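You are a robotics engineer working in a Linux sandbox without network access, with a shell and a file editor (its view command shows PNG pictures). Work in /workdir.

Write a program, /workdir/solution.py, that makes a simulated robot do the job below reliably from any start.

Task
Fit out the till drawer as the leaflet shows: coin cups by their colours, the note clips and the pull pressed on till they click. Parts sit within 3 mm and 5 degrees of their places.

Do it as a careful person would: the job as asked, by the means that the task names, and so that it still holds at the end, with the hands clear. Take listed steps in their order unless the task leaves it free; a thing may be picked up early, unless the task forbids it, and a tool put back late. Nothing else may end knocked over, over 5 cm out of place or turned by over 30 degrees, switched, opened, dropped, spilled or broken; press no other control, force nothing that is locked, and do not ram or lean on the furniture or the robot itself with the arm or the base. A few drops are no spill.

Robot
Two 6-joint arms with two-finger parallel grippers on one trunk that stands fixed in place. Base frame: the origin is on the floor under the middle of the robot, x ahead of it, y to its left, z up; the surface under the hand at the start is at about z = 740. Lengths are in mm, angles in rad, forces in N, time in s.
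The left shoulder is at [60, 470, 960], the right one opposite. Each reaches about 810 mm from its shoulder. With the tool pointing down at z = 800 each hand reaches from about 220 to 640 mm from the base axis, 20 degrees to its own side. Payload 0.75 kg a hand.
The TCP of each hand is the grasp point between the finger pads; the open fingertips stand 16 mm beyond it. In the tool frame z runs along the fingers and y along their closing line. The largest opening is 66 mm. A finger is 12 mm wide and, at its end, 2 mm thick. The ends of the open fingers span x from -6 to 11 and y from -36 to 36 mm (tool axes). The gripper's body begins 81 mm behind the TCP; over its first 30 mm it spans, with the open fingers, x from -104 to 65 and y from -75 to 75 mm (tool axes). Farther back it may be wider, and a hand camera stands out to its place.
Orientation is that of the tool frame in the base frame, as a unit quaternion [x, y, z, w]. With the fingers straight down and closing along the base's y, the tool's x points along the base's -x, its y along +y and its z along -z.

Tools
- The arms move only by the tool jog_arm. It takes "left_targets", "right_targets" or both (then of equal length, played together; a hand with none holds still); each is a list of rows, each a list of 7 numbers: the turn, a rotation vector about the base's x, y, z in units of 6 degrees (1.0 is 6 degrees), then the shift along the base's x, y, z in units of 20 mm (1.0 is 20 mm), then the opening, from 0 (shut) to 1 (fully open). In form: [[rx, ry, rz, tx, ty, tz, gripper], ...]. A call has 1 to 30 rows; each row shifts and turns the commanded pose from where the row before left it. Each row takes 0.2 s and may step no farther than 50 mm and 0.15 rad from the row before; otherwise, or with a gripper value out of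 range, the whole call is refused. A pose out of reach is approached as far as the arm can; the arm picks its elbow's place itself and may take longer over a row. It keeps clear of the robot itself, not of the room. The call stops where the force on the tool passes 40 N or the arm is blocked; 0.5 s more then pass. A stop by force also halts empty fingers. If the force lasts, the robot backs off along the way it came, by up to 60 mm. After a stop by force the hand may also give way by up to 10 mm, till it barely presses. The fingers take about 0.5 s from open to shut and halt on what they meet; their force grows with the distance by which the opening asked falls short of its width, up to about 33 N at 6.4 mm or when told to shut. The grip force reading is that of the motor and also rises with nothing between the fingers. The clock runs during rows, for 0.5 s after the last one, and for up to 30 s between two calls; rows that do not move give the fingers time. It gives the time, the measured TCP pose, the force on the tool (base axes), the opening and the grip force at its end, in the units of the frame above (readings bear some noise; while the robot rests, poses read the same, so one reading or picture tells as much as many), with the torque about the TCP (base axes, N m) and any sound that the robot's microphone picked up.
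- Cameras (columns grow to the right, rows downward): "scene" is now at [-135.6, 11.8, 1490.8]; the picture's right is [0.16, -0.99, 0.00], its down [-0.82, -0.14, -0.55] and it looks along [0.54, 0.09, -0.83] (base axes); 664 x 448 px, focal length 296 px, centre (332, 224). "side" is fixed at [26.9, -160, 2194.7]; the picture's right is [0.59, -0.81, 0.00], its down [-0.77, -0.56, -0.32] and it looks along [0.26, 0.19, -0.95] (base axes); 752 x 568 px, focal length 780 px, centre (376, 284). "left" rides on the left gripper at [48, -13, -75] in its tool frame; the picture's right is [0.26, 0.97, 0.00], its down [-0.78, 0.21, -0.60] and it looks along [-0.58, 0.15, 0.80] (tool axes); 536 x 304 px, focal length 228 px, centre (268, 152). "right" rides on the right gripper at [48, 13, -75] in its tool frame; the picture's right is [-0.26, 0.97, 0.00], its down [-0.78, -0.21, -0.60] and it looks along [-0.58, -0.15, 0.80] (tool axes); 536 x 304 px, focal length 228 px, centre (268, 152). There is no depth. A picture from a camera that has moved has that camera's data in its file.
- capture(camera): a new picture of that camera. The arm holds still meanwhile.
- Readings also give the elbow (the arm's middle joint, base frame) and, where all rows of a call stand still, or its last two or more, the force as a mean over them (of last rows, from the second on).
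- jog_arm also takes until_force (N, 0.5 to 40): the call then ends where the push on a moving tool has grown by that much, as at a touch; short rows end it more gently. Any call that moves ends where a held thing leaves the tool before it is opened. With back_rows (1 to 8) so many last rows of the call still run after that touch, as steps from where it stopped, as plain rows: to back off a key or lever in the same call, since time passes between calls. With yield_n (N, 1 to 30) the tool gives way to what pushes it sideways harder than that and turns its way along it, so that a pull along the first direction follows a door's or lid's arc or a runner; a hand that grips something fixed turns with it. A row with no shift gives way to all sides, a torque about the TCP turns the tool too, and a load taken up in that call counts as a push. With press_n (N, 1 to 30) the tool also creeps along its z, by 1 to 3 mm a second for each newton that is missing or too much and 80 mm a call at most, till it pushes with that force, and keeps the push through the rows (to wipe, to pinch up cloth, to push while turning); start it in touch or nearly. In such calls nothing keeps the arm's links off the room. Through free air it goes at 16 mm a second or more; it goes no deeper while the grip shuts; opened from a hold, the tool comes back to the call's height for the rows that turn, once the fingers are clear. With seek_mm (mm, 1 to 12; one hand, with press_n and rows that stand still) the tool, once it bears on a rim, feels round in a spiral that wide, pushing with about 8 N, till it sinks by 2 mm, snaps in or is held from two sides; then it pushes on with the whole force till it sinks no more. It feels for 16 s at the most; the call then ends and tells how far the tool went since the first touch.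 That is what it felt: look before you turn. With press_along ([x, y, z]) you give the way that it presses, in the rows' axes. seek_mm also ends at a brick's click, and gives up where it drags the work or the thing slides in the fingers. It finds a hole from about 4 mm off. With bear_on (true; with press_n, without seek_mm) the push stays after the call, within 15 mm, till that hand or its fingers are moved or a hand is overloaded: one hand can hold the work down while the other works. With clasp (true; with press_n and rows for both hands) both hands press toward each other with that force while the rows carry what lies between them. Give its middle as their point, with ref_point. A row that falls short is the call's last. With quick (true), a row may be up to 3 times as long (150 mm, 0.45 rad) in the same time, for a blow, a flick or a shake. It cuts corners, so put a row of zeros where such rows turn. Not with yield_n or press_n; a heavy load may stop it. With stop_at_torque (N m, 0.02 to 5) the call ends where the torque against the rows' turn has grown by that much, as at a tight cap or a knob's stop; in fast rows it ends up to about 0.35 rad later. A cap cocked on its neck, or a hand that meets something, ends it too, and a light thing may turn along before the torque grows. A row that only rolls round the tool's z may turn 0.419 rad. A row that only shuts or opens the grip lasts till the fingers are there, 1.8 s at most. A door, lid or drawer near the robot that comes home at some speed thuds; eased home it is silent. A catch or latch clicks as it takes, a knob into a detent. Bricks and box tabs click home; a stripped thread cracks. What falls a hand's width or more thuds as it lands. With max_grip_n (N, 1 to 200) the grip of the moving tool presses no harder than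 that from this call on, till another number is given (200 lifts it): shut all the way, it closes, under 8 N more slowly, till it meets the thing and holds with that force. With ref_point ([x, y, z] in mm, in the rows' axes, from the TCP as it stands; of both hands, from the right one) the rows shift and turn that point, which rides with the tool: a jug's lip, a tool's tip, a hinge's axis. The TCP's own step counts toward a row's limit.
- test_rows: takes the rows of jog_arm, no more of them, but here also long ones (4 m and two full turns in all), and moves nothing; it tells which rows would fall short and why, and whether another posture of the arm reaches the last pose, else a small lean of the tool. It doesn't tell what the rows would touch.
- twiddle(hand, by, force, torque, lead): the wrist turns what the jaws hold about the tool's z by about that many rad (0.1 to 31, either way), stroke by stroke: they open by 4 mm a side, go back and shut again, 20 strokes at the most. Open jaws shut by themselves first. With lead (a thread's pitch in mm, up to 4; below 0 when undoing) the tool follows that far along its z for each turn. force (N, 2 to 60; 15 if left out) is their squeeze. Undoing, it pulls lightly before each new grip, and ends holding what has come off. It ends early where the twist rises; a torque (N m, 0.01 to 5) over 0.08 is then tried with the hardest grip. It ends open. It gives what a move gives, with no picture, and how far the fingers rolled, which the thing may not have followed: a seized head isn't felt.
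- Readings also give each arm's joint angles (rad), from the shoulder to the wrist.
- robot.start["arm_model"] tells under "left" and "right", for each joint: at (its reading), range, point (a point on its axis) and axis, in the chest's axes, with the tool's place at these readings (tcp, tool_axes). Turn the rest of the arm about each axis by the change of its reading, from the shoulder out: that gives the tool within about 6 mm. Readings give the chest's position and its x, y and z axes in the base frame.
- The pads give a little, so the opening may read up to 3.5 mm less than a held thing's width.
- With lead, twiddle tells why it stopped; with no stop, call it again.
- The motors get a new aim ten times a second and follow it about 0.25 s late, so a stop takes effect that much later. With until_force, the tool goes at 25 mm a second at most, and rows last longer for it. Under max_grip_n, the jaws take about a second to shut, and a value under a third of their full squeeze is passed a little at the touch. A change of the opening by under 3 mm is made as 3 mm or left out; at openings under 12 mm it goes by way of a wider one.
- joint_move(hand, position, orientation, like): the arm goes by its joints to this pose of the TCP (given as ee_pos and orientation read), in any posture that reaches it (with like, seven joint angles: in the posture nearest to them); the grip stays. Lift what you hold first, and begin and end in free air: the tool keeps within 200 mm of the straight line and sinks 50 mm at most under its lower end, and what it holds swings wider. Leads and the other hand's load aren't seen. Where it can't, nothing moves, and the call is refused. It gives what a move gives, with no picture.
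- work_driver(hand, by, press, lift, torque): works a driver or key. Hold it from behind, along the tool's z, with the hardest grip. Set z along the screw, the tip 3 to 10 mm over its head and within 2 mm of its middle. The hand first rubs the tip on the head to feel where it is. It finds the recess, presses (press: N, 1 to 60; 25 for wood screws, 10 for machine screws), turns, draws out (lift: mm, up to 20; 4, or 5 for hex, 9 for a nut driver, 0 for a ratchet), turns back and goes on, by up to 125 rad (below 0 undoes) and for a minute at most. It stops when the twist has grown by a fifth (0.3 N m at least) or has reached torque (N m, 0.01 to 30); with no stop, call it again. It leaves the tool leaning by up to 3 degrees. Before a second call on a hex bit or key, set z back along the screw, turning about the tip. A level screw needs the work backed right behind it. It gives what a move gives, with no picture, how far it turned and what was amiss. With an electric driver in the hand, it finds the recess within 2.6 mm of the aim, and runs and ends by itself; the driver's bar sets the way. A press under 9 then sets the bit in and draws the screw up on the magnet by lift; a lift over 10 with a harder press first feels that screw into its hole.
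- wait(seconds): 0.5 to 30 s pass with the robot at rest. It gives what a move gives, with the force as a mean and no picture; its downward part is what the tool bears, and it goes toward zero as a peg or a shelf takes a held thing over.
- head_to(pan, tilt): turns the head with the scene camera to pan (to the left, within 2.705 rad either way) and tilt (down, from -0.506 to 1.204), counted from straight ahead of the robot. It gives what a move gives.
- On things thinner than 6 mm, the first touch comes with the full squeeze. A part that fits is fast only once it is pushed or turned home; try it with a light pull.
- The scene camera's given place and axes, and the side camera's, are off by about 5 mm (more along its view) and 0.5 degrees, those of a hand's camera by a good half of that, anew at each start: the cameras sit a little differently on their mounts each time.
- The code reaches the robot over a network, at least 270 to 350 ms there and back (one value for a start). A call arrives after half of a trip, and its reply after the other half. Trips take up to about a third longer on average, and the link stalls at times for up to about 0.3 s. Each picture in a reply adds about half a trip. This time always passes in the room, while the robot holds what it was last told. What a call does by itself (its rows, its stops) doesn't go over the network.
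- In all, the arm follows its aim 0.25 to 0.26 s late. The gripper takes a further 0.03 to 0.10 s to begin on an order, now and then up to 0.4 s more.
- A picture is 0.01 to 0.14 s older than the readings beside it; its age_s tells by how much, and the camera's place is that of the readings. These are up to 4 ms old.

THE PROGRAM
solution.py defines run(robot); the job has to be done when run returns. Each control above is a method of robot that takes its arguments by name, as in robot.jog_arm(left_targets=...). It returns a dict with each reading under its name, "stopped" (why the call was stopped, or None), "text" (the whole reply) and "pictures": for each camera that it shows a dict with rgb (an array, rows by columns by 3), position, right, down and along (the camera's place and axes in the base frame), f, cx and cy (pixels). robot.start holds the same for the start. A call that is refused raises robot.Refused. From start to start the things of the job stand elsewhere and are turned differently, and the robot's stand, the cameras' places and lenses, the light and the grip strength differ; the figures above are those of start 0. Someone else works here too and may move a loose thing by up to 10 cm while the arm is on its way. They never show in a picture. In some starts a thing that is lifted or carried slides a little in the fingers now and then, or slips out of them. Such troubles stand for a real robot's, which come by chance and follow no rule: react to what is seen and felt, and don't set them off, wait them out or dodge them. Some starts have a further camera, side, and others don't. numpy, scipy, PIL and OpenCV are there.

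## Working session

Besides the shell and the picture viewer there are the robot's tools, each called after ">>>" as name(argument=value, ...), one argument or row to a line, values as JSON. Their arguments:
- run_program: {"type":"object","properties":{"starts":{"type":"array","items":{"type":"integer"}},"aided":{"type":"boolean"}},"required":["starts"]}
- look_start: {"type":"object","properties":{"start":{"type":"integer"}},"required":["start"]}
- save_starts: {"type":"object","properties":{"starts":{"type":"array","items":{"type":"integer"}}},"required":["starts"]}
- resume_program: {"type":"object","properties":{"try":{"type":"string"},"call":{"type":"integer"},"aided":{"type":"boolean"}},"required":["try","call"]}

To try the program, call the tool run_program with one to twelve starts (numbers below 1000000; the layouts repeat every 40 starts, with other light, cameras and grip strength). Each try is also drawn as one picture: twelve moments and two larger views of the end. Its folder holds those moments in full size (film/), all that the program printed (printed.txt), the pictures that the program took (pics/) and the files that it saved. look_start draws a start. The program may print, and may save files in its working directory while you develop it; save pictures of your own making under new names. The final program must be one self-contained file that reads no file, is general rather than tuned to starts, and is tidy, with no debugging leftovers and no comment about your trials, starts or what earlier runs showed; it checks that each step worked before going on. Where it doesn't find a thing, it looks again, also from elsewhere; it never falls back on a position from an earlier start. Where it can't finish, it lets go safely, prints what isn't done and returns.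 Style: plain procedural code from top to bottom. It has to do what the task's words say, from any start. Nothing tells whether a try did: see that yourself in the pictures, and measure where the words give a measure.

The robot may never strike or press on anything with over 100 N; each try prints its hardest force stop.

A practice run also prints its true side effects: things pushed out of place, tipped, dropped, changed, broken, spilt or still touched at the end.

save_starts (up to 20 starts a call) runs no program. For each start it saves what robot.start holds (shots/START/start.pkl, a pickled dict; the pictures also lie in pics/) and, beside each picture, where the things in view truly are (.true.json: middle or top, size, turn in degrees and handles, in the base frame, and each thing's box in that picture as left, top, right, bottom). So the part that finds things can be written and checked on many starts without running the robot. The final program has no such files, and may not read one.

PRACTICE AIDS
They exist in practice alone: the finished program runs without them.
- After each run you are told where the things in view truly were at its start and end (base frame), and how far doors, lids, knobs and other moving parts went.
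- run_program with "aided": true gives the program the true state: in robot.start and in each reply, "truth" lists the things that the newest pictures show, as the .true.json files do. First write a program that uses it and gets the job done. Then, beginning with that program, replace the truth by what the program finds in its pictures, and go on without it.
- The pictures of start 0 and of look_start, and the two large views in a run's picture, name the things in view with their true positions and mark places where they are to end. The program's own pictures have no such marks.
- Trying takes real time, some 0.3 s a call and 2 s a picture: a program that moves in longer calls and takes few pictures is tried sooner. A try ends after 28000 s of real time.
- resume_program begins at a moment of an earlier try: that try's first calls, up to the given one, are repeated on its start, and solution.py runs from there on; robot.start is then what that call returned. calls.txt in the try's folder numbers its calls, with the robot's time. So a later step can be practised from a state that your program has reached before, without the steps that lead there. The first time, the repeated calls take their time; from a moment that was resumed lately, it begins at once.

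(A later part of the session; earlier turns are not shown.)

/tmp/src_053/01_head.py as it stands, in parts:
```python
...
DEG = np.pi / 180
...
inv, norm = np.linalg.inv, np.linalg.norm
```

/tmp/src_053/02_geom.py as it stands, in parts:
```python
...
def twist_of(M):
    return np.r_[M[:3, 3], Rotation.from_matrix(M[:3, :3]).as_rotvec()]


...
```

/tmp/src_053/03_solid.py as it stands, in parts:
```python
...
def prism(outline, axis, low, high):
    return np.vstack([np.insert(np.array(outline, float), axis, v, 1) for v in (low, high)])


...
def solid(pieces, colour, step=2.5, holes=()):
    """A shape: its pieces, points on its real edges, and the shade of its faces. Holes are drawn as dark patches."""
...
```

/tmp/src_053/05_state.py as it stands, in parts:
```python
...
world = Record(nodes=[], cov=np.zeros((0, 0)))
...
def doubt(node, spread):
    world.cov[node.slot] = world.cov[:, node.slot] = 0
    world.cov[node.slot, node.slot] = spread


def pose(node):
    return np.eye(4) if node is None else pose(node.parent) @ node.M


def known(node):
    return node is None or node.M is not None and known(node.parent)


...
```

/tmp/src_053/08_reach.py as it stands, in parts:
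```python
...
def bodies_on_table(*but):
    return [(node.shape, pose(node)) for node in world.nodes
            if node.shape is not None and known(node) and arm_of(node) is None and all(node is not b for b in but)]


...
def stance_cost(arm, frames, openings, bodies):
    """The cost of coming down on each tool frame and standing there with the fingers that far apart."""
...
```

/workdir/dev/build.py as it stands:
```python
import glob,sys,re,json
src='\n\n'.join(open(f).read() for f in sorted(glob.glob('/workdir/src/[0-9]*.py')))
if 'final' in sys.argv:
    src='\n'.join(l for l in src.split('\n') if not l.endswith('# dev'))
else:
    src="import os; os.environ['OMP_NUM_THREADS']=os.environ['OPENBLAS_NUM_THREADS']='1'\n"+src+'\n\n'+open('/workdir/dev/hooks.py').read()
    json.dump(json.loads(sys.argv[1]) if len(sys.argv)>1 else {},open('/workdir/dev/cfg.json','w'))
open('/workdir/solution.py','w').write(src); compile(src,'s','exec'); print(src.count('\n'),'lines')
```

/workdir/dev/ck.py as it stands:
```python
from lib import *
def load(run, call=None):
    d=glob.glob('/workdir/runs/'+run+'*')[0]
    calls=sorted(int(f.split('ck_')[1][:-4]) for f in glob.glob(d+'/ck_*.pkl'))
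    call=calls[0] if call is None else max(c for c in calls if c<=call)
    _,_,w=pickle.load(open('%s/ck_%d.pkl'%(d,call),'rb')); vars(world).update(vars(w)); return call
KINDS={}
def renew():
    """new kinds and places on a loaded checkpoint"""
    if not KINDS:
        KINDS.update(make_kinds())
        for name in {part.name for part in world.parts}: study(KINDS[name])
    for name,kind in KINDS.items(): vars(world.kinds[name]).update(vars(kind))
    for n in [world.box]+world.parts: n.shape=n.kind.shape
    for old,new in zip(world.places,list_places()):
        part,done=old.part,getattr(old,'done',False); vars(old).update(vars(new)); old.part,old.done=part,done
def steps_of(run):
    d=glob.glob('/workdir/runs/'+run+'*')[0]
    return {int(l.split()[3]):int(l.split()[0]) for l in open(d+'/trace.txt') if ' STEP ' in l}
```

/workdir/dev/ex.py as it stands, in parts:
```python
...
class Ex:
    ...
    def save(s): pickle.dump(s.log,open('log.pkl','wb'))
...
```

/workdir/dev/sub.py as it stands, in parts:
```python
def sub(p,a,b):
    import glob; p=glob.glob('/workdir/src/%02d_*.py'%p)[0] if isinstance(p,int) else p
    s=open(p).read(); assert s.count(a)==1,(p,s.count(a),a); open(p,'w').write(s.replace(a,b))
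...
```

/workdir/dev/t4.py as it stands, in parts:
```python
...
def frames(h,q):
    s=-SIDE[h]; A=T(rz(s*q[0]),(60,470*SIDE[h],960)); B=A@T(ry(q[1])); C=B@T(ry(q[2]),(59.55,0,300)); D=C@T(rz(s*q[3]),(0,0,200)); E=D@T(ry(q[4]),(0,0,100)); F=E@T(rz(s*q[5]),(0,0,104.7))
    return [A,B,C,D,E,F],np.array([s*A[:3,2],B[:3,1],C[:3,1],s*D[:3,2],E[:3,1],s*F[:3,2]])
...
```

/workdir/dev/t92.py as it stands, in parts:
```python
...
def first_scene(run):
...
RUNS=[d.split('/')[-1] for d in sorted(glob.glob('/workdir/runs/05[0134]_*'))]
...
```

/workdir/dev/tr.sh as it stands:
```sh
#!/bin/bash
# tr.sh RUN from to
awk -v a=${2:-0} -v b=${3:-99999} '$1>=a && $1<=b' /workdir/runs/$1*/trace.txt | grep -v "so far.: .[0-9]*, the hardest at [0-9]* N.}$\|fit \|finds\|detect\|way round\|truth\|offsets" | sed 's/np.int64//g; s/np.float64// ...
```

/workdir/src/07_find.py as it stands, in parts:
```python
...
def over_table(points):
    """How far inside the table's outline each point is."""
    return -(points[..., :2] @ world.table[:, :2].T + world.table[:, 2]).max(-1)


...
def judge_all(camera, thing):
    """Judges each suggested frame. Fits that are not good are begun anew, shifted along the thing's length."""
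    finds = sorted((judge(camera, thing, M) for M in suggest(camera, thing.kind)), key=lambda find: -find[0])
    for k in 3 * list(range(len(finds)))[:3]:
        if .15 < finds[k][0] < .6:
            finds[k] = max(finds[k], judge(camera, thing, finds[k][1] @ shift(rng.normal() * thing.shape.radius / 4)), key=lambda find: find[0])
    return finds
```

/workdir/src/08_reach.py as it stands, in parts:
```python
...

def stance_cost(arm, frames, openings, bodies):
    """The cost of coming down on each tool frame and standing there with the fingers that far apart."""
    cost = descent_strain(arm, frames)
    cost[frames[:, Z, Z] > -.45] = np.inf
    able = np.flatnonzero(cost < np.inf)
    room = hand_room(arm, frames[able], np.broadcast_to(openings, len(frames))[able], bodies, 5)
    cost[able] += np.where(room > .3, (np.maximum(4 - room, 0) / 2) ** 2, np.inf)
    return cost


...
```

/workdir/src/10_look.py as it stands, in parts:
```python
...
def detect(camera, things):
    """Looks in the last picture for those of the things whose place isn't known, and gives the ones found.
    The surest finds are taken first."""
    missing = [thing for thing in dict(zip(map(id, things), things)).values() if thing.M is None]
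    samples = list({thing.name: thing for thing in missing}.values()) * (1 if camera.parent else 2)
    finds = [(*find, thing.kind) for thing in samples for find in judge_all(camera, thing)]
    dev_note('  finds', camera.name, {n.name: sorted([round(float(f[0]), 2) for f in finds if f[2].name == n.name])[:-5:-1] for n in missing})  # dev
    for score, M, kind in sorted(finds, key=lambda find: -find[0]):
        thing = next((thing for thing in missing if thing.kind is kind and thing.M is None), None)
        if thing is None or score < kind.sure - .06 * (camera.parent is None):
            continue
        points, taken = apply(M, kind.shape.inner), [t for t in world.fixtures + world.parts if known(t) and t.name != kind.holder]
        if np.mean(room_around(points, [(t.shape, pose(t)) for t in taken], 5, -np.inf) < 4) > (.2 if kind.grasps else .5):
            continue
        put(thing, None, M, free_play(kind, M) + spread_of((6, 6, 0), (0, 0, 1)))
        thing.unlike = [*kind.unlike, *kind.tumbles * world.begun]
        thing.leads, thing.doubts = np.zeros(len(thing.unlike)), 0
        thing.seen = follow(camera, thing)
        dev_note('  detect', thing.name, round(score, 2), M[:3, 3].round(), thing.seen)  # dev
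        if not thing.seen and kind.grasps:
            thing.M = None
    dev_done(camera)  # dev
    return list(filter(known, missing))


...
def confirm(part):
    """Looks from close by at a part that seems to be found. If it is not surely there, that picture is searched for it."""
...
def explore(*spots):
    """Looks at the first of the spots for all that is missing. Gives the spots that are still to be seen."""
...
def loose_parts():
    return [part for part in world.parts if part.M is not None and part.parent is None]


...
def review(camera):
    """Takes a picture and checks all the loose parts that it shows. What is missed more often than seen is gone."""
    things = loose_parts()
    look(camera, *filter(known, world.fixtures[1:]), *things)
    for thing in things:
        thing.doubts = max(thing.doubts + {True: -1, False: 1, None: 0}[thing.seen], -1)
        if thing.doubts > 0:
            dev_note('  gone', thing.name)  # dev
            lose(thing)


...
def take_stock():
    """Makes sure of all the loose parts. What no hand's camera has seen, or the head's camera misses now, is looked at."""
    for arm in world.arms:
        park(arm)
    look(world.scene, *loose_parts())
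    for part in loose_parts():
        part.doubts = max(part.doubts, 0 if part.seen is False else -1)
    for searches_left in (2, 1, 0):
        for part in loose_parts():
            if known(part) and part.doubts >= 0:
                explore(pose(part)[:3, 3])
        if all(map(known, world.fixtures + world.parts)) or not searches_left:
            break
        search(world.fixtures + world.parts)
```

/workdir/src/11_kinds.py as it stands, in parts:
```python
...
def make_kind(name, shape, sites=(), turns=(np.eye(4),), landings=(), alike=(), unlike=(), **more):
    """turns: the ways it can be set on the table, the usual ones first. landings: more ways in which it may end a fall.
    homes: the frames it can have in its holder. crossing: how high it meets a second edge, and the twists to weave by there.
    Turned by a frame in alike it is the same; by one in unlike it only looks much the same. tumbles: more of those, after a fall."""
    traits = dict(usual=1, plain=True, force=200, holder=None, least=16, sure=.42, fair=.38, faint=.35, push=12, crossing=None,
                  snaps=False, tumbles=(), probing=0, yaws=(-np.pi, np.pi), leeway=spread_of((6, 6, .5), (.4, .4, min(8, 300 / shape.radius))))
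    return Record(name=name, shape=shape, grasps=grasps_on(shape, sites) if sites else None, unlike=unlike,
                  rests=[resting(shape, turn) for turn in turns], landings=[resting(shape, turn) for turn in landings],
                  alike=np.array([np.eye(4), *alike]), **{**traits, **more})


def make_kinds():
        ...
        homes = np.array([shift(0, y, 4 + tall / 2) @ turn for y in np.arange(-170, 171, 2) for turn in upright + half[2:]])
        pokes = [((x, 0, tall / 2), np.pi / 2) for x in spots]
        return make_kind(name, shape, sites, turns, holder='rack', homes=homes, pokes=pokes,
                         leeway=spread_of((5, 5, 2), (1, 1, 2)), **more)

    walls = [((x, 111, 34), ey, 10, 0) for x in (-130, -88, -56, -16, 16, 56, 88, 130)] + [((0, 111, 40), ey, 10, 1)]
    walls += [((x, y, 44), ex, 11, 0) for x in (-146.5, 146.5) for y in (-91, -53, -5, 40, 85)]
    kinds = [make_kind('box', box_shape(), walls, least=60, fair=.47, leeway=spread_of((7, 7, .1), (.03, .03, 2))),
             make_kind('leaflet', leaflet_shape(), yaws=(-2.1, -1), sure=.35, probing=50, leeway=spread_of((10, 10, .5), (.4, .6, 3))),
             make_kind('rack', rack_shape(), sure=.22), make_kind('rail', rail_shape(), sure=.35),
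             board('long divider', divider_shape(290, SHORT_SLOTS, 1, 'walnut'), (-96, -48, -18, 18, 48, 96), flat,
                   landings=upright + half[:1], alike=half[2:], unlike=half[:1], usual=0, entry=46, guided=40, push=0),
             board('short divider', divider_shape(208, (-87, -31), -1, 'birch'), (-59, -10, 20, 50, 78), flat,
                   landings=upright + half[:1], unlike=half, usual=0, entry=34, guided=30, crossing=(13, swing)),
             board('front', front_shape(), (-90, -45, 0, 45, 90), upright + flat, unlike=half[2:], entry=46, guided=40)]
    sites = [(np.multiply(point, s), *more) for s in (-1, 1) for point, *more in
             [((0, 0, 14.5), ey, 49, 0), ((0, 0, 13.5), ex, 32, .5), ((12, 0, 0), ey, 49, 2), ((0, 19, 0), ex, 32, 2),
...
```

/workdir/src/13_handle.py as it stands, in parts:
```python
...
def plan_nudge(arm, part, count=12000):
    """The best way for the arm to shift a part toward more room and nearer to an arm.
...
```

```bash
cd /workdir && sed -n 66,89p src/04_shapes.py && cat src/03_solid.py && cat src/13_handle.py
```

```text
def rack_shape():
    return solid([block(52 * s, 72 * s, -118, 118, 0, 14) for s in (-1, 1)]
                 + [block(-52, 52, 98 * s, 118 * s, 0, 3.7) for s in (-1, 1)], 'green')


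def leaflet_shape():
    return solid([prism([(0, 0), (2, 0), (167, 254), (165, 254)], X, -213, 213)], 'white', 5)


def taper(*sections):
    return np.array([(x, y, z) for z, x0, x1, y0, y1 in sections for x in (x0, x1) for y in (y0, y1)], float)


def finger_shape(side):
    """In the tool frame, with the hand shut."""
    root = prism([(-22.4, -39.7), (18.8, -39.7), (26.5, -47), (29, -52), (27, -58), (19, -63), (-19, -63), (-25, -55)], Y, 5.6, 23)
    pieces = [taper((16, -2.3, 7.6, 0, 1), (-39.7, -22.4, 18.8, 5.6, 25.2)), root, block(-19, 19, 7, 25, -81, -63)]
    return solid([piece * [1, side, 1] for piece in pieces], 'black', 2.2)


def hand_shape(side):
    return solid([block(-24, 24, -75, 75, -112, -81), block(-30, 30, -32, 32, -215, -112),
                  block(24, 65, -15 * side - 12, -15 * side + 12, -95, -73),
                  prism([(-24, -100), (-66, -100), (-92, -88), (-106, -118), (-70, -140), (-24, -140)], Y, -23, 23)], 'black', 7)
# ---------------------------------------------------------------- solids made of convex pieces

COLOURS = dict(table=(110, 135, 165), birch=(235, 205, 150), walnut=(120, 80, 55), oak=(215, 160, 95),
               green=(140, 170, 115), red=(200, 70, 55), yellow=(215, 175, 50), grey=(150, 152, 160),
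               black=(60, 58, 62), brass=(190, 150, 50), white=(240, 240, 240), hole=(80, 55, 30))
MOST_CORNERS, MOST_FACES = 16, 12


def prism(outline, axis, low, high):
    return np.vstack([np.insert(np.array(outline, float), axis, v, 1) for v in (low, high)])


def block(x0, x1, y0, y1, z0, z1):
    return prism([(x0, y0), (x1, y0), (x1, y1), (x0, y1)], Z, z0, z1)


def octagon(a, b, radius):
    return [(a + radius * np.cos(t), b + radius * np.sin(t)) for t in np.arange(22.5, 360, 45) * DEG]


def spans(low, high, gaps):
    """What is left of a stretch when gaps, each (middle, width), are cut out."""
    ends = [low] + [c + s * w / 2 for c, w in sorted(gaps) for s in (-1, 1)] + [high]
    return list(zip(ends[::2], ends[1::2]))


def faces(corners):
    planes = ConvexHull(corners).equations
    same = np.abs(planes[:, None] - planes).max(2) < 1e-5
    return planes[same.argmax(1) == np.arange(len(planes))]


def distance(planes, points):
    """How far each point is at least from the pieces; below 0 inside."""
    flat = planes.reshape(-1, 4)
    return (points @ flat[:, :3].T + flat[:, 3]).reshape(len(points), *planes.shape[:2]).max(2).min(1)


def enter(planes, start, ray):
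    """How far along each ray, and by which face, it enters the piece paired with it."""
    slope = np.einsum('nfk,nk->nf', planes[..., :3], ray)
    slope[slope == 0] = 1e-12
    reach = -(np.einsum('nfk,nk->nf', planes[..., :3], start) + planes[..., 3]) / slope
    near = np.where(slope < 0, reach, -1e12)
    far, depth = np.where(slope > 0, reach, 1e12).min(1), near.max(1)
    return np.where((depth < far) & (depth > 0), depth, np.inf), near.argmax(1)


def edge_samples(pieces, step):
    """Rows of (piece, corner, other corner, share of the way) along all edges of the pieces."""
    rows = []
    for k, corners in enumerate(pieces):
        planes = faces(corners)
        on = (np.abs(corners @ planes[:, :3].T + planes[:, 3]) < 1e-5) * 1
        for i, j in np.argwhere(np.triu(on @ on.T >= 2, 1)):
            length = norm(corners[i] - corners[j])
            count = int(np.ceil(length / step / (1 + length / 100))) if length > 1 else 0
            rows += [(k, i, j, (n + .5) / count) for n in range(count)]
    return rows


def openness(planes, corners, plane):
    """The share of the light that reaches a face past the pieces close to it."""
    corners = corners[np.abs(corners @ plane[:3] + plane[3]) < 1e-5]
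    spots = rng.dirichlet(np.full(len(corners), .6), 60) @ corners + .05 * plane[:3]
    spots = spots[distance(planes, spots) > 0]
    if len(spots) == 0:
        return 1.
    spots, rays, n = np.resize(spots, (60, 3)), unit(unit(rng.normal(size=(60, 3))) + plane[:3]), len(planes)
    depth = enter(np.tile(planes, (60, 1, 1)), np.repeat(spots, n, 0), np.repeat(rays, n, 0))[0]
    return np.mean(depth.reshape(60, n).min(1) > 15)


def skin(pieces, step):
    """Points all over the pieces' surface, about a step apart."""
    points = list(pieces) + [[pieces[k][i] + t * (pieces[k][j] - pieces[k][i]) for k, i, j, t in edge_samples(pieces, step / 3)]]
    for corners in pieces:
        for a, b, c in corners[ConvexHull(corners).simplices]:
            points.append(rng.dirichlet(np.ones(3), int(2 * norm(np.cross(b - a, c - a)) / step ** 2)) @ [a, b, c])
    points = np.vstack(points)
    return points[np.unique((points / step).round(), axis=0, return_index=True)[1]]


def solid(pieces, colour, step=2.5, holes=()):
    """A shape: its pieces, points on its real edges, and the shade of its faces. Holes are drawn as dark patches."""
    colours = [colour] * len(pieces) + ['hole'] * len(holes)
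    pieces = [*pieces, *holes]
    corners = np.array([np.resize(c, (MOST_CORNERS, 3)) for c in pieces])
    planes = np.array([np.resize(faces(c), (MOST_FACES, 4)) for c in pieces])
    rows = edge_samples(pieces, step)
    a, b = (np.array([pieces[row[0]][row[n]] for row in rows]) for n in (1, 2))
    points, tangents = a + (b - a) * np.array([row[3:] for row in rows]), unit(b - a)
    u = unit(np.cross(tangents, [.3, .5, .81]))
    ring = np.array([np.cos(t) * u + np.sin(t) * np.cross(tangents, u) for t in np.arange(.7, 360, 10) * DEG])
    inside = np.array([distance(planes, points + .05 * way) < 0 for way in ring])
    real = (np.abs(inside.sum(0) - 18) > 1) & (inside.sum(0) < 35)
    light = [np.resize([openness(planes, c, face) for face in faces(c)], MOST_FACES) for c in pieces]
    middles = np.array([pieces[row[0]].mean(0) for row in rows])
    inner = points + rng.uniform(.15, .8, (len(rows), 1)) * (middles - points)
    low, high = corners.min((0, 1)), corners.max((0, 1))
    return Record(corners=corners, planes=planes, points=points[real], tangents=tangents[real], colour=colour,
                  outward=-unit((ring * inside[..., None]).sum(0))[real], inner=inner[real], low=low, high=high,
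                  middle=(low + high) / 2, radius=norm(high - low) / 2, skin=skin(pieces, 2.4 * step),
                  tint=(.35 + .65 * np.array(light))[..., None] * np.array([COLOURS[c] for c in colours])[:, None])


def joined(shape, more, offset):
    """The shape together with another one that is shifted by an offset and lies within its bounds."""
    added = dict(corners=more.corners + offset, points=more.points + offset, inner=more.inner + offset,
                 planes=more.planes - (more.planes[..., :3] @ offset)[..., None] * [0, 0, 0, 1],
                 tangents=more.tangents, outward=more.outward, tint=more.tint)
    return Record(**{**vars(shape), **{key: np.concatenate([vars(shape)[key], rows]) for key, rows in added.items()}})
# ---------------------------------------------------------------- taking, passing and setting down

def grasp_of(part):
    """The index of the listed grasp that is nearest to the way in which the part is held."""
    probes = np.array([PAD, PAD + [20, 0, 0], PAD - [0, 0, 30]])
    return norm(apply(part.kind.grasps.frames, probes) - apply(inv(part.M), probes), axis=2).sum(1).argmin()


def close_on(arm, part, index):
    """Shuts the fingers on the part. The pads centre it and turn it square to themselves."""
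    grasp, width = part.kind.grasps.frames[index], part.kind.grasps.widths[index]
    set_fingers(arm, 0, max_grip_n=part.kind.force)
    dev_note('closed', arm.name, part.name, width, arm.width)  # dev
    if not width - 5.5 < arm.width < width + 2.5:
        part.leads = np.minimum(part.leads, 3)
        set_fingers(arm, width + 14)
        raise Trouble('the fingers did not close on the %s as they should' % part.name)
    M = inv(arm.M) @ pose(part)
    across, pinch = (M @ grasp)[:3, Y], apply(M @ grasp, PAD)
    square = frame_of(np.r_[0, 0, 0, np.cross(across, [0, 1, 0])])
    M = shift(*pinch * [1, 0, 1]) @ square @ shift(*-pinch) @ M
    if part.parent is not None and part.parent.side:
        part.parent.held = None
    put(part, arm, arm.M @ M, spread_of((1, .15, 1), (.25, 1.5, .15)), arm.M @ shift(*PAD))
    arm.held, part.width = part, min(arm.width, width - .7)


def let_go(arm, extra=10):
    """Opens the fingers; the part stays where it is."""
    part, arm.held = arm.held, None
    put(part, None, pose(part), spread_of((1.5, 1.5, 1), (1, 1, 1.5)))
    set_fingers(arm, part.width + 1 + extra)


def take(part, arm, index, extra):
    """Comes down on a part that rests, and grips it."""
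    grasp, width = part.kind.grasps.frames[index], part.kind.grasps.widths[index]
    park(other(arm))
    arm.opening, expected = 66., pose(part)
    travel(arm, shift(z=HOVER) @ expected @ grasp)
    loosen(part, part.kind.leeway / 16)
    seen, inspected, part.inspected = look(arm.camera, part), part.inspected, False
    if not (inspected if seen is None else seen) or certainty(part) < 3:
        part.inspected = inspect(part) or seen
        if not part.inspected:
            lose(part)
            raise Trouble('the %s is not where it was' % part.name)
        part.leads = part.leads + 1
        return False
    if np.abs(apply(pose(part), part.shape.corners) - apply(expected, part.shape.corners)).max() > 12:
        return False
    arm.opening, across = min(width + extra, 66), (pose(part) @ grasp)[:3, Y]
    up = unit([0, 0, 1] - across[Z] * across)
    slide(arm, shift(*30 * up) @ pose(part) @ grasp, 15)
    if look(arm.camera, part) is False:
        lift(arm, 40)
        return False
    part.misses += 1
    slide(arm, shift(*14 * up) @ pose(part) @ grasp, 10)
    if norm(gap(arm.M, shift(*14 * up) @ pose(part) @ grasp)[:3]) > 2:
        settle(arm, shift(*14 * up) @ pose(part) @ grasp, -up, 1)
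    slide(arm, pose(part) @ grasp, 5)
    try:
        if norm(gap(arm.M, pose(part) @ grasp)[:3]) > 4:
            raise Trouble('the fingers met something on the way to the %s' % part.name)
        close_on(arm, part, index)
    except Trouble:
        lift(arm)
        loosen(part, *leeway(part))
        raise
    part.misses = 0
    return True


def take_up(arm):
    """Lifts the held part. One that lies near the table's edge is brought inward on the way, where there is room."""
    spot = pose(arm.held)[:3, 3]
    outward = world.table[(world.table @ [*spot[:2], 1]).argmax(), :2]
    top = shift(*-outward * np.clip(100 - over_table(spot), 0, 70), HOVER) @ arm.M
    for bend in (shift(z=straight) @ arm.M for straight in (14, 48, HOVER)):
        frames = np.vstack([between(wanted(arm), bend, 6), between(bend, top, 8)])
        path = backward(arm.side, frames)
        if strain(arm, frames[6:]).max() < np.inf and arm_room(arm, path[7:], 6).min() > 5 and np.abs(np.diff(path, axis=0)).max() < .4:
            return jog(arm, paced(arm.side, path, 15))
    lift(arm)


def check_held(arm):
    """Looks how the part lies in the fingers."""
    part = arm.held
    loosen(part, spread_of((1.5, 0, 1.5), (0, 1.5, 0)), arm.M @ shift(*PAD))
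    return look(arm.camera, part)


def pass_on(giver, index, M):
    """The other hand takes the part by the given grasp, with the giver's tool at frame M."""
    taker, part = other(giver), giver.held
    grasp, width = part.kind.grasps.frames[index], part.kind.grasps.widths[index]
    park(taker)
    travel(giver, M)
    check_held(giver)
    taker.opening = min(width + 20, 66)
    travel(taker, pose(part) @ grasp @ shift(z=-55))
    look(taker.camera, part)
    slide(taker, pose(part) @ grasp @ shift(z=-25))
    look(taker.camera, part)
    slide(taker, pose(part) @ grasp @ shift(z=-7), 8)
    slide(taker, pose(part) @ grasp, 5)
    given = part.width
    try:
        close_on(taker, part, index)
    except Trouble:
        slide(taker, taker.M @ shift(z=-55))
        raise
    set_fingers(giver, given + 16)
    slide(giver, giver.M @ shift(z=-55))
    park(giver)


def set_down(arm, M):
    """Sets the held part down so that it rests at frame M."""
    part = arm.held
    park(other(arm))
    box_was = pose(world.box)
    travel(arm, shift(z=HOVER) @ M @ inv(part.M))
    check_held(arm)
    if in_box(M[:3, 3]):
        M = pose(world.box) @ inv(box_was) @ M
    slide(arm, shift(z=8) @ M @ inv(part.M))
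    slide(arm, shift(z=-1.5) @ M @ inv(part.M), 4, learning=0)
    let_go(arm)
    lift(arm)


def put_away(arm):
    """Sets the held part down in any way in which it can rest; a little short of the table where the fingers stand out."""
    part = arm.held
    holds, keep_off = [(arm, inv(part.M), part.width)], [(world.box_room, pose(world.box))]
    for rise in (0, 4, 8, 20):
        for rest in [part.kind.rests[k] for k in np.argsort(part.kind.rest_costs[:, grasp_of(part)])] + part.kind.landings:
            M = free_spot(part, shift(z=rise) @ rest, holds, keep_off)
            if M is not None:
                set_down(arm, M)
                return put(part, None, shift(z=-rise) @ M, part.kind.leeway / 4)
    raise Trouble('no free spot for the %s' % part.name)


def empty_hands():
    for arm in world.arms:
        if arm.held:
            put_away(arm)


def plan_nudge(arm, part, count=12000):
    """The best way for the arm to shift a part toward more room and nearer to an arm.
    It drags the part by a grasp that need not be square, or else pushes it with shut fingers."""
    skin, others, grasps = apply(pose(part), part.shape.skin), bodies_on_table(part), part.kind.grasps
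    index, skews = rng.integers(len(grasps.frames), size=4 * count), rng.uniform(-1, 1, (4 * count, 3)) * [.25, .25, .7]
    pads = pose(part) @ grasps.frames[index] @ shift(*PAD)
    pads[:, :3, :3] = Rotation.from_rotvec(skews).as_matrix() @ pads[:, :3, :3]
    tools, middle = pads @ shift(*-PAD), skin.mean(0)
    able = np.flatnonzero((descent_strain(arm, tools) < np.inf) & (tools[:, Z, Z] < -.55))[:900]
    able = np.resize(able[stance_cost(arm, tools[able], 0, others) < np.inf], count)
    heading, length, run_up, extra = rng.uniform([-np.pi, 20, 8, 8], [np.pi, 90, 35, 30], (count, 4)).T
    ways, pushes = spin(Z, heading)[:, :3, X], rng.random(count) < .4
    moves, openings = ways * length[:, None], np.where(pushes, 0, np.minimum(grasps.widths[index[able]] + extra, 66))
    starts, ends = shifts(-ways * (pushes * run_up)[:, None]) @ tools[able], shifts(moves) @ tools[able]
    room = room_around(rng.choice(skin, 80) + moves[:, None] + [0, 0, 3], others, 20, -np.inf).min(1)
    passage = room_around(rng.choice(skin, 80) + moves[:, None] * rng.random((80, 1)) + [0, 0, 3], others, 0, -np.inf).min(1)
    lever = np.abs(np.cross(pads[able, :3, 3] - middle, ways)[:, Z])
    losses = norm((middle + moves - [400, np.copysign(330, middle[Y]), 0]) * [.2, .12, 0], axis=1) + pads[able, Z, 3] / 5
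    losses += np.where(pushes, 9 + lever / 3, 10 * norm(skews[able], axis=1)) + np.where(room > 0, -room / 2 - 3 * passage, np.inf)
    losses[(passage < -2) & in_box(middle)] = np.inf
    best = cheapest(descent_strain(arm, starts) + descent_strain(arm, ends) + losses, 900)
    costs = losses[best] + 2 * stance_cost(arm, starts[best], openings[best], bodies_on_table()) + stance_cost(arm, ends[best], openings[best], others)
    return [(costs[k], arm, starts[best[k]], ends[best[k]], openings[best[k]]) for k in cheapest(costs, 1)]


def nudge(part):
    """Shifts a part that cannot be taken where it lies."""
    choices = [choice for arm in world.arms for choice in plan_nudge(arm, part)]
    if not choices:
        lose(part)
        raise Trouble('the %s can be neither taken nor shifted' % part.name)
    _, arm, start, end, opening = min(choices, key=lambda choice: choice[0])
    dev_note('MARK', 'NUDGE', gap(start, end)[:3].round(), opening)  # dev
    park(other(arm))
    arm.opening = opening
    travel(arm, shift(z=HOVER) @ start)
    slide(arm, shift(z=25) @ start)
    settle(arm, shift(z=18) @ start, -np.eye(3)[Z], 1)
    lose(part)
    slide(arm, start, 5, learning=0)
    set_fingers(arm, 0, max_grip_n=part.kind.force)
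    for M in (start, end):
        slide(arm, shift(z=8 if opening else 0) @ M, 5, learning=0)
    set_fingers(arm, opening)
    lift(arm)


def change_grip(arm, place, limit):
    """Passes the held part on or sets it down, if that leads home at a cost under the limit.
    Each kind of change that is tried costs more from then on, so that no way is tried for ever."""
    part, kind, grasps, side = arm.held, place.kind, place.kind.grasps, int(arm is world.arms[1])
    for _ in range(8):
        taking = onward_costs(place) + grasps.costs
        passing = np.where(kind.apart[grasp_of(part)], place.passing[side] + taking[1 - side], np.inf)
        setting = place.setting[side, :, :, None] + (kind.rest_costs + kind.rest_costs[:, [grasp_of(part)]])[:, None] + taking
        dev_note('change', passing.min(), setting.min())  # dev
        if min(passing.min(), setting.min()) >= limit:
            break
        if passing.min() < setting.min():
            for index in cheapest(passing, 10):
                place.passing[side] += .5
                M = meeting(arm, grasps.frames[index], grasps.widths[index])
                if M is not None:
                    try:
                        pass_on(arm, index, M)
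                    except Trouble:
                        place.passing[side] += 4
                        raise
                    return True
        else:
            rest, taker, _ = np.unravel_index(setting.argmin(), setting.shape)
            for index in cheapest(setting[rest, taker], 5):
                place.setting[side, rest, taker] += 2
                M = free_spot(part, kind.rests[rest], [(arm, inv(part.M), part.width), (world.arms[taker], grasps.frames[index], grasps.widths[index])])
                if M is not None:
                    set_down(arm, M)
                    return True
    return False
```

```bash
cd /workdir && python3 dev/build.py '{"limit":800,"fails":1}' && cd dev && cat > t94.py <<'E'
from t92 import *
from multiprocessing import Pool
import time
CFG=[(5,90),(2.5,50),(2.5,90),(2.5,130)]
SH={s:solid([prism([(0, 0), (2, 0), (167, 254), (165, 254)], X, -213, 213)], 'white', s) for s in (5,2.5)}
def job(run):
    good=first_scene(run); cam=world.scene; th=world.fixtures[0]; out=[]
    for s,p in CFG:
        th.kind.probing=p; r=[]; th.shape=th.kind.shape=SH[s]
        for _ in range(3):
            s,F=max(judge_all(cam,th),key=lambda f:f[0]); r.append((s,*F[:2,3],twist_of(F)[5]/DEG))
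        out.append(r)
    return np.array(out)
with Pool(2) as p: R=np.array(p.map(job,RUNS))
best=np.array([r.reshape(-1,4)[r[...,0].argmax()] for r in R])
ok=(norm((R[...,1:]-best[:,None,None,1:])*[1,1,4],axis=-1)<22)
print('ok',ok.mean((0,2)),'score',R[...,0].mean((0,2))); print('best scores',np.sort(best[:,0]).round(2))
for k in range(4): print([RUNS[i][-3:]+':%d'%ok[i,k].sum() for i in range(len(R)) if ok[i,k].sum()<3], 'wrong scores',np.sort(R[:,k,:,0][~ok[:,k]])[-8:].round(2),'right',np.sort(R[:,k,:,0][ok[:,k]])[:8].round(2))
np.save('/tmp/R94.npy',R)
print(best[:,1:].min(0),best[:,1:].max(0))
E
time python3 t94.py; nproc
```

```text
2837 lines
ok [0.89 0.96 0.96 0.95] score [0.58 0.65 0.65 0.64]
best scores [0.45 0.46 0.49 0.53 0.56 0.57 0.57 0.62 0.63 0.63 0.63 0.64 0.64 0.64 0.64 0.65 0.65 0.65 0.65 0.65 0.66 0.66 0.67 0.67 0.68 0.69 0.69 0.69 0.7  0.71 0.72 0.72 0.72
 0.72 0.72 0.72 0.72 0.73 0.73 0.74 0.74 0.76 0.76 0.77 0.77 0.78 0.78 0.78]
['145:0', '151:2', '159:1', '160:2', '162:2', '170:2', '171:2', '176:1', '181:0', '183:2'] wrong scores [0.37 0.38 0.39 0.4  0.42 0.44 0.46 0.5 ] right [0.42 0.42 0.43 0.43 0.43 0.44 0.44 0.44]
['145:2', '156:2', '159:1', '162:2', '181:2'] wrong scores [0.31 0.32 0.32 0.32 0.33 0.37] right [0.43 0.44 0.44 0.45 0.45 0.49 0.5  0.51]
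['159:2', '164:2', '176:2', '181:0'] wrong scores [0.3  0.3  0.32 0.34 0.37 0.41] right [0.43 0.43 0.44 0.46 0.49 0.5  0.5  0.51]
['145:2', '148:2', '151:2', '158:2', '162:2', '176:2', '181:2'] wrong scores [0.29 0.3  0.31 0.33 0.33 0.34 0.37] right [0.43 0.43 0.44 0.44 0.45 0.45 0.48 0.48]
[ 603.51 -188.41 -104.85] [823.44 143.34 -74.13]
2
real	1m57.380s
user	3m33.066s
sys	0m13.737s
```

```bash
cd /workdir && grep -c "gone pull" runs/05[0134]_*/trace.txt | grep -v ":0"; grep -n "def lose" -A14 src/*.py; cat dev/sub.py
```

```text
runs/053_start179/trace.txt:1
runs/054_start185/trace.txt:3
src/09_move.py:18:def lose(thing):
src/09_move.py-19-    """Forgets where a thing is."""
src/09_move.py-20-    thing.last, arm = pose(thing), arm_of(thing)
src/09_move.py-21-    thing.parent, thing.M, world.unsought = None, None, True
src/09_move.py-22-    if arm:
src/09_move.py-23-        arm.held = None
src/09_move.py-24-
src/09_move.py-25-
src/09_move.py-26-def start_anew(arm):
src/09_move.py-27-    """Counts from where the arm stands, as the aim of its motors is no longer known."""
src/09_move.py-28-    arm.want, arm.aim, arm.synced = arm.q, arm.q + arm.sag + FRICTION * arm.way, False
src/09_move.py-29-
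src/09_move.py-30-
src/09_move.py-31-def send(*moves, **options):
src/09_move.py-32-    """Plays rows; each move is (arm, rows)."""
def sub(p,a,b):
    import glob; p=glob.glob('/workdir/src/%02d_*.py'%p)[0] if isinstance(p,int) else p
    s=open(p).read(); assert s.count(a)==1,(p,s.count(a),a); open(p,'w').write(s.replace(a,b))
def swap(p,start,end,new):
    import glob; p=glob.glob('/workdir/src/%02d_*.py'%p)[0]
    s=open(p).read(); i=s.index(start); j=s.index(end,i+1) if end else len(s); open(p,'w').write(s[:i]+new+s[j:])
```

```bash
cd /workdir && grep -n -i "pull\|box cost\|SURVEY\|slid" runs/054_start185/trace.txt | cut -c1-220 | head -70; echo; grep -n -i "pull\|box cost\|slid" runs/053_start179/trace.txt | cut -c1-220 | head -30
```

```text
14:5 9   finds scene {'long divider': [0.65, 0.65, 0.64, 0.64], 'short divider': [0.65, 0.65, 0.64, 0.64], 'front': [0.7, 0.7, 0.7, 0.7], 'red cup': [0.74, 0.72, 0.72, 0.72], 'yellow cup': [0.68, 0.66, 0.64, 0.63], 'pull
63:38 86   finds left {'grey cup': [0.16, 0.16, 0.14, 0.13], 'note clip': [0.74, 0.63, 0.63, 0.62], 'pull': [0.28, 0.27, 0.26, 0.24]}
91:47 107   finds right {'grey cup': [0.2, 0.19, 0.15, 0.13], 'note clip': [0.17, 0.12, 0.12, 0.09], 'pull': [0.34, 0.32, 0.32, 0.29]}
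119:51 114   finds left {'grey cup': [0.12, 0.11, 0.11, 0.1], 'note clip': [0.67, 0.66, 0.37, 0.26], 'pull': []}
135:55 122   finds left {'grey cup': [0.7, 0.7, 0.61, 0.28], 'pull': [0.0, 0.0, 0.0, 0.0]}
152:59 130   finds left {'grey cup': [0.13, 0.12, 0.11, 0.1], 'note clip': [0.26, 0.25, 0.25, 0.23], 'pull': [0.23, 0.22, 0.22, 0.16]}
154:61 135   finds scene {'pull': [0.48, 0.37, 0.36, 0.34]}
155:61 135     fit s pull  n62 s0.41 w0.38 u0 d4.5 
156:61 135     fit s pull again n62 s0.44 w0.41 u0 d8.3 
157:61 135     fit s pull again n62 s0.42 w0.40 u0 d5.6 
158:61 135   detect pull 0.36 [ 750. -216.  748.] True
166:63 140     fit l pull  n83 s0.05 w0.04 u0 d0.8 BAD
167:63 140     fit l pull again n88 s0.08 w0.06 u1 d1.6 BAD
168:63 140     fit l pull again n78 s0.21 w0.15 u3 d8.6 BAD
169:63 140   gone pull
171:63 140   finds left {'grey cup': [0.21, 0.2, 0.19, 0.19], 'note clip': [0.71, 0.71, 0.49, 0.43], 'pull': [0.26, 0.23, 0.22, 0.2]}
196:67 153   finds left {'grey cup': [0.56, 0.56, 0.56, 0.27], 'pull': []}
206:71 161   finds left {'pull': [0.3, 0.26, 0.25, 0.23]}
209:73 164   finds left {'pull': [0.26, 0.23, 0.23, 0.23]}
213:75 168   finds left {'pull': [0.25, 0.21, 0.15, 0.14]}
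224:77 172   finds left {'pull': [0.28, 0.27, 0.22, 0.14]}
229:79 175   finds left {'pull': [0.26, 0.19, 0.13, 0.08]}
242:81 179   finds left {'pull': [0.08, 0.06, 0.04, 0.04]}
248:83 182   finds left {'pull': [0.61]}
249:83 182     fit l pull  n140 s0.64 w0.60 u1 d0.6 
250:83 182   detect pull 0.61 [ 322. -143.  748.] True
258:85 186     fit l pull  n147 s0.38 w0.28 u5 d1.4 BAD
259:85 186     fit l pull again n147 s0.40 w0.31 u3 d1.8 BAD
260:85 186     fit l pull again n147 s0.41 w0.33 u0 d2.0 BAD
261:85 186   gone pull
263:85 186   finds left {'pull': []}
265:87 191   finds scene {'pull': [0.37, 0.35, 0.35, 0.33]}
266:87 191     fit s pull  n42 s0.45 w0.41 u0 d1.3 
267:87 191     fit s pull again n33 s0.56 w0.50 u4 d13.1 
268:87 191     fit s pull again n42 s0.45 w0.41 u0 d1.8 
269:87 191   detect pull 0.37 [ 748. -192.  748.] True
271:89 196     fit r pull  n74 s0.23 w0.23 u0 d0.3 BAD
272:89 196     fit r pull again n74 s0.26 w0.25 u0 d0.6 BAD
273:89 196     fit r pull again n73 s0.41 w0.38 u4 d3.1 
296:92 200     fit s pull  n36 s0.46 w0.43 u0 d0.6 
297:92 200     fit s pull again n36 s0.50 w0.46 u1 d1.6 
298:92 200     fit s pull again n33 s0.59 w0.56 u2 d7.3 
299:92 200 box cost 128.26 40.23 [394.94 -49.53] 11.84 ['red cup', 'yellow cup']
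325:136 286 slid [-2.2  -0.53 -0.    0.   -0.    0.52]
326:136 286 box cost 18.9 18.9 [397.15 -49.  ] 0.0 []
349:150 314     fit r pull  n42 s0.22 w0.20 u3 d2.4 BAD
350:150 314     fit r pull again n43 s0.30 w0.26 u3 d5.4 BAD
351:150 314     fit r pull again n44 s0.34 w0.28 u2 d8.2 BAD
2440:1055 2224     fit l pull  n25 s0.00 w0.00 u0 d0.0 BAD
2441:1055 2224     fit l pull again n25 s0.00 w0.00 u0 d0.0 BAD
2442:1055 2224     fit l pull again n28 s0.03 w0.01 u2 d6.5 BAD
2467:1073 2277     fit l pull  n43 s0.02 w0.00 u0 d1.3 BAD
2468:1073 2277     fit l pull again n45 s0.04 w0.00 u0 d1.9 BAD
2469:1073 2277     fit l pull again n44 s0.03 w0.00 u0 d1.8 BAD
2470:1073 2277   gone pull
2472:1073 2277   finds left {'note clip': [0.74, 0.59, 0.45, 0.39], 'pull': [0.32, 0.32, 0.25, 0.22]}
2480:1077 2290   finds left {'pull': [0.68, 0.3, 0.3, 0.3]}
2481:1077 2290     fit l pull  n166 s0.69 w0.66 u0 d0.0 
2482:1077 2290   detect pull 0.68 [ 284. -144.  748.] True
2484:1080 2299     fit r pull  n129 s0.68 w0.65 u1 d0.5 
2485:1080 2299   confirmed pull 0.56
2661:1212 2657 STEP -1 pull cpu 199 real 4377

10:5 9   finds scene {'long divider': [0.66, 0.66, 0.62, 0.62], 'short divider': [0.56, 0.55, 0.53, 0.53], 'front': [0.46, 0.42, 0.25, 0.24], 'red cup': [0.71, 0.71, 0.7, 0.69], 'yellow cup': [0.69, 0.69, 0.69, 0.67], 'p
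31:5 9     fit s pull  n64 s0.47 w0.45 u0 d1.8 
32:5 9     fit s pull again n71 s0.45 w0.43 u0 d2.2 
33:5 9     fit s pull again n64 s0.45 w0.44 u0 d1.5 
34:5 9   detect pull 0.46 [387. 434. 748.] True
107:49 113     fit s pull  n65 s0.45 w0.44 u0 d0.1 
108:49 113     fit s pull again n72 s0.49 w0.45 u0 d0.4 
109:49 113     fit s pull again n71 s0.50 w0.46 u0 d0.5 
117:51 116     fit l pull  n147 s0.27 w0.19 u1 d1.0 BAD
118:51 116     fit l pull again n144 s0.27 w0.17 u1 d1.3 BAD
119:51 116     fit l pull again n127 s0.32 w0.21 u3 d10.7 BAD
120:51 116   gone pull
122:51 116   finds left {'yellow cup': [0.73, 0.73, 0.72, 0.72], 'grey cup': [0.73, 0.73], 'note clip': [0.43, 0.35, 0.27, 0.25], 'pull': [0.27, 0.21, 0.18, 0.17]}
158:59 131   finds left {'grey cup': [0.73, 0.73, 0.73], 'pull': [0.69]}
162:59 131     fit l pull  n145 s0.71 w0.68 u0 d0.1 
163:59 131   detect pull 0.69 [418.  35. 748.] True
180:63 138     fit l pull  n179 s0.68 w0.58 u2 d0.7 
205:66 144     fit s pull  n63 s0.66 w0.63 u0 d0.2 
224:70 150 box cost 211.53 55.66 [461.3   70.71] -2.59 ['red cup', 'grey cup', 'pull']
239:98 209 pick cost 0.31 ['pull', 'left'] [np.int64(66), 13]
241:100 213     fit l pull  n118 s0.64 w0.61 u0 d0.6 
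245:102 216     fit l pull  n188 s0.53 w0.47 u3 d0.5 
246:102 216     fit l pull again n187 s0.54 w0.45 u2 d0.9 
247:102 216     fit l pull again n188 s0.55 w0.46 u1 d0.7 
248:105 221 closed left pull 10.0 9.1
249:108 228     fit l pull  n128 s0.48 w0.38 u1 d1.4 
250:108 228     fit l pull again n128 s0.49 w0.39 u1 d1.6 
251:108 228     fit l pull again n128 s0.49 w0.41 u1 d1.7 
258:128 265 slid [ 0.26 -1.71 -0.01 -0.01  0.01 -0.31]
259:128 265 box cost 33.43 33.43 [461.04  72.42] 0.0 []
```

```bash
cd /workdir/dev && cat > e1.py <<'E'
from sub import *
sub(4,"X, -213, 213)], 'white', 5)","X, -213, 213)], 'white')")
sub(11,"tumbles=(), probing=0, yaws=(-np.pi, np.pi), leeway=","tumbles=(), probing=0, draws=2, yaws=(-np.pi, np.pi),\n                  leeway=")
sub(11,"probing=50, leeway","probing=65, draws=7, leeway")
sub(10,"""    samples = list({thing.name: thing for thing in missing}.values()) * (1 if camera.parent else 2)
""","""    samples = [thing for thing in {thing.name: thing for thing in missing}.values() for _ in range(1 if camera.parent else thing.kind.draws)]
""")
sub(10,'''    """Takes a picture and checks all the loose parts that it shows. What is missed more often than seen is gone."""''',
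'''    """Takes a picture and checks all the loose parts that it shows. What is missed more often than seen is gone.
    A middling fit does not settle a part that is in doubt."""''')
sub(10,"""        thing.doubts = max(thing.doubts + {True: -1, False: 1, None: 0}[thing.seen], -1)
""","""        if thing.doubts < 0 or not .32 < thing.quality < .47:
            thing.doubts = max(thing.doubts + {True: -1, False: 1, None: 0}[thing.seen], -1)
""")
sub(10,"""                explore(pose(part)[:3, 3])
        if all(map""","""                explore(pose(part)[:3, 3])
            if known(part) and part.doubts >= 0:
                confirm(part)
        if all(map""")
sub(8,'''def stance_cost(arm, frames, openings, bodies):''','''def stance_cost(arm, frames, openings, bodies, steepness=.45):''')
sub(8,"cost[frames[:, Z, Z] > -.45] = np.inf","cost[frames[:, Z, Z] > -steepness] = np.inf")
sub(13,"def plan_nudge(arm, part, count=12000):","def plan_nudge(arm, part, steepness, count=12000):")
sub(13,"(tools[:, Z, Z] < -.55))[:900]","(tools[:, Z, Z] < -steepness))[:900]")
sub(13,"stance_cost(arm, tools[able], 0, others) < np.inf], count)","stance_cost(arm, tools[able], 0, others, 0) < np.inf], count)")
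sub(13,"""    costs = losses[best] + 2 * stance_cost(arm, starts[best], openings[best], bodies_on_table()) + stance_cost(arm, ends[best], openings[best], others)
""","""    costs = losses[best] + 2 * stance_cost(arm, starts[best], openings[best], bodies_on_table(), 0)
    costs += stance_cost(arm, ends[best], openings[best], others, 0)
""")
sub(13,"""    choices = [choice for arm in world.arms for choice in plan_nudge(arm, part)]
    if not choices:
""","""    for steepness in (.55, .3):
        if choices := [choice for arm in world.arms for choice in plan_nudge(arm, part, steepness)]:
            break
    else:
""")
E
python3 e1.py && cd .. && python3 dev/build.py '{"limit":800,"fails":1}' && cd dev && ./tr.sh 054_start185 1030 1060 200 | tail -40; cat ck.py
```

```text
2845 lines
1031 2162 doubt 0.37
1033 2165 aim [-0.53  0.08 12.97] [-0.47  0.45 13.77]
1036 2180 pressed 4.8 [-6.7, -5.6, 4.4]
1037 2180 height [-1.64 -0.97  3.67] [-1.47 -0.61  4.47]
1038 2184 pressed -0.29 [-8.6, -6.3, 12.5]
1039 2184 height [-3.21  2.94 -0.97] [-1.98  3.05 -0.39]
1040 2188   reply jog_arm None {'heard': 'snap'}
1040 2188 pushed [-13.1, -12.8, 28.0]
1046 2196 RESULT note clip True True [ 0.09 -0.78 -1.02] [ 0.4  -0.69 -0.71]
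1046 2196 STEP 17 note clip cpu 92 real 3829
1046 2196 pick cost inf ['note clip', 'left'] [(0), 13]
1046 2196 TROUBLE no way to take a note clip and get it to its place
1050 2206 TROUBLE the note clip can be neither taken nor shifted
1057 2230   confirmed note clip 0.71
1057 2230 pick cost inf ['note clip', 'left'] [(0), 13]
1057 2230 TROUBLE no way to take a note clip and get it to its place
1059 2234 TROUBLE the note clip can be neither taken nor shifted
from lib import *
def load(run, call=None):
    d=glob.glob('/workdir/runs/'+run+'*')[0]
    calls=sorted(int(f.split('ck_')[1][:-4]) for f in glob.glob(d+'/ck_*.pkl'))
    call=calls[0] if call is None else max(c for c in calls if c<=call)
    _,_,w=pickle.load(open('%s/ck_%d.pkl'%(d,call),'rb')); vars(world).update(vars(w)); return call
KINDS={}
def renew():
    """new kinds and places on a loaded checkpoint"""
    if not KINDS:
        KINDS.update(make_kinds())
        for name in {part.name for part in world.parts}: study(KINDS[name])
    for name,kind in KINDS.items(): vars(world.kinds[name]).update(vars(kind))
    for n in [world.box]+world.parts: n.shape=n.kind.shape
    for old,new in zip(world.places,list_places()):
        part,done=old.part,getattr(old,'done',False); vars(old).update(vars(new)); old.part,old.done=part,done
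def steps_of(run):
    d=glob.glob('/workdir/runs/'+run+'*')[0]
    return {int(l.split()[3]):int(l.split()[0]) for l in open(d+'/trace.txt') if ' STEP ' in l}
```

```bash
cd /workdir/dev && cat > e2.py <<'E'
from sub import *
sub(13,"stance_cost(arm, tools[able], 0, others, 0)","stance_cost(arm, tools[able], 0, others, steepness)")
sub(13,"bodies_on_table(), 0)","bodies_on_table(), steepness)")
sub(13,"openings[best], others, 0)","openings[best], others, steepness)")
E
python3 e2.py && cd .. && python3 dev/build.py '{"limit":800,"fails":1}' && cd dev && cat > t95.py <<'E'
from ck import *
import time
print(load('054_start185',1046))
part=[p for p in loose_parts() if p.name=='note clip'][0]
print(pose(part).round(2), over_table(pose(part)[:3,3]))
for st in (.55,.3,.3,.3,.2):
    t=time.time()
    for arm in world.arms:
        for c in plan_nudge(arm,part,st): print(st,arm.name,round(c[0],1),c[2][:3,3].round(),c[2][:3,2].round(2),c[3][:3,3].round(),c[4])
    print(time.time()-t)
E
python3 t95.py; sed -n 1,212p ../src/09_move.py | grep -n "def \|Z, Z" 
```

```text
2845 lines
1046
[[ -0.    -0.58   0.82 780.6 ]
 [  0.01  -0.82  -0.58 219.68]
 [  1.     0.     0.01 749.51]
 [  0.     0.     0.     1.  ]] 141.4598452000663
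4.495024681091309
4.315847158432007
4.428150177001953
4.423647403717041
4.3832197189331055
11:def complain(trouble):
18:def lose(thing):
26:def start_anew(arm):
31:def send(*moves, **options):
53:def rows_to(arm, aims):
63:def rows_along(arm, path):
72:def pad_levers(arm):
76:def shove(arm, force):
82:def bearing(arm, way):
87:def learn_sag(arm, share):
93:def jog(arm, path, learning=1., **options):
102:def standing(arm, count=1):
106:def set_fingers(arm, opening, **options):
111:def press(arm, way, force, reach):
118:def paced(side, path, pace):
126:def between(start, goal, count=12):
134:def wanted(arm):
139:def slide(arm, M, pace=12, **options):
147:def settle(arm, M, way, learning):
157:def lift(arm, height=HOVER):
161:def keeps_over_table(arm, path):
167:def route(arm, goal):
187:def joint_move(arm, M):
199:def travel(arm, M):
205:def parking(arm):
209:def park(arm):
```

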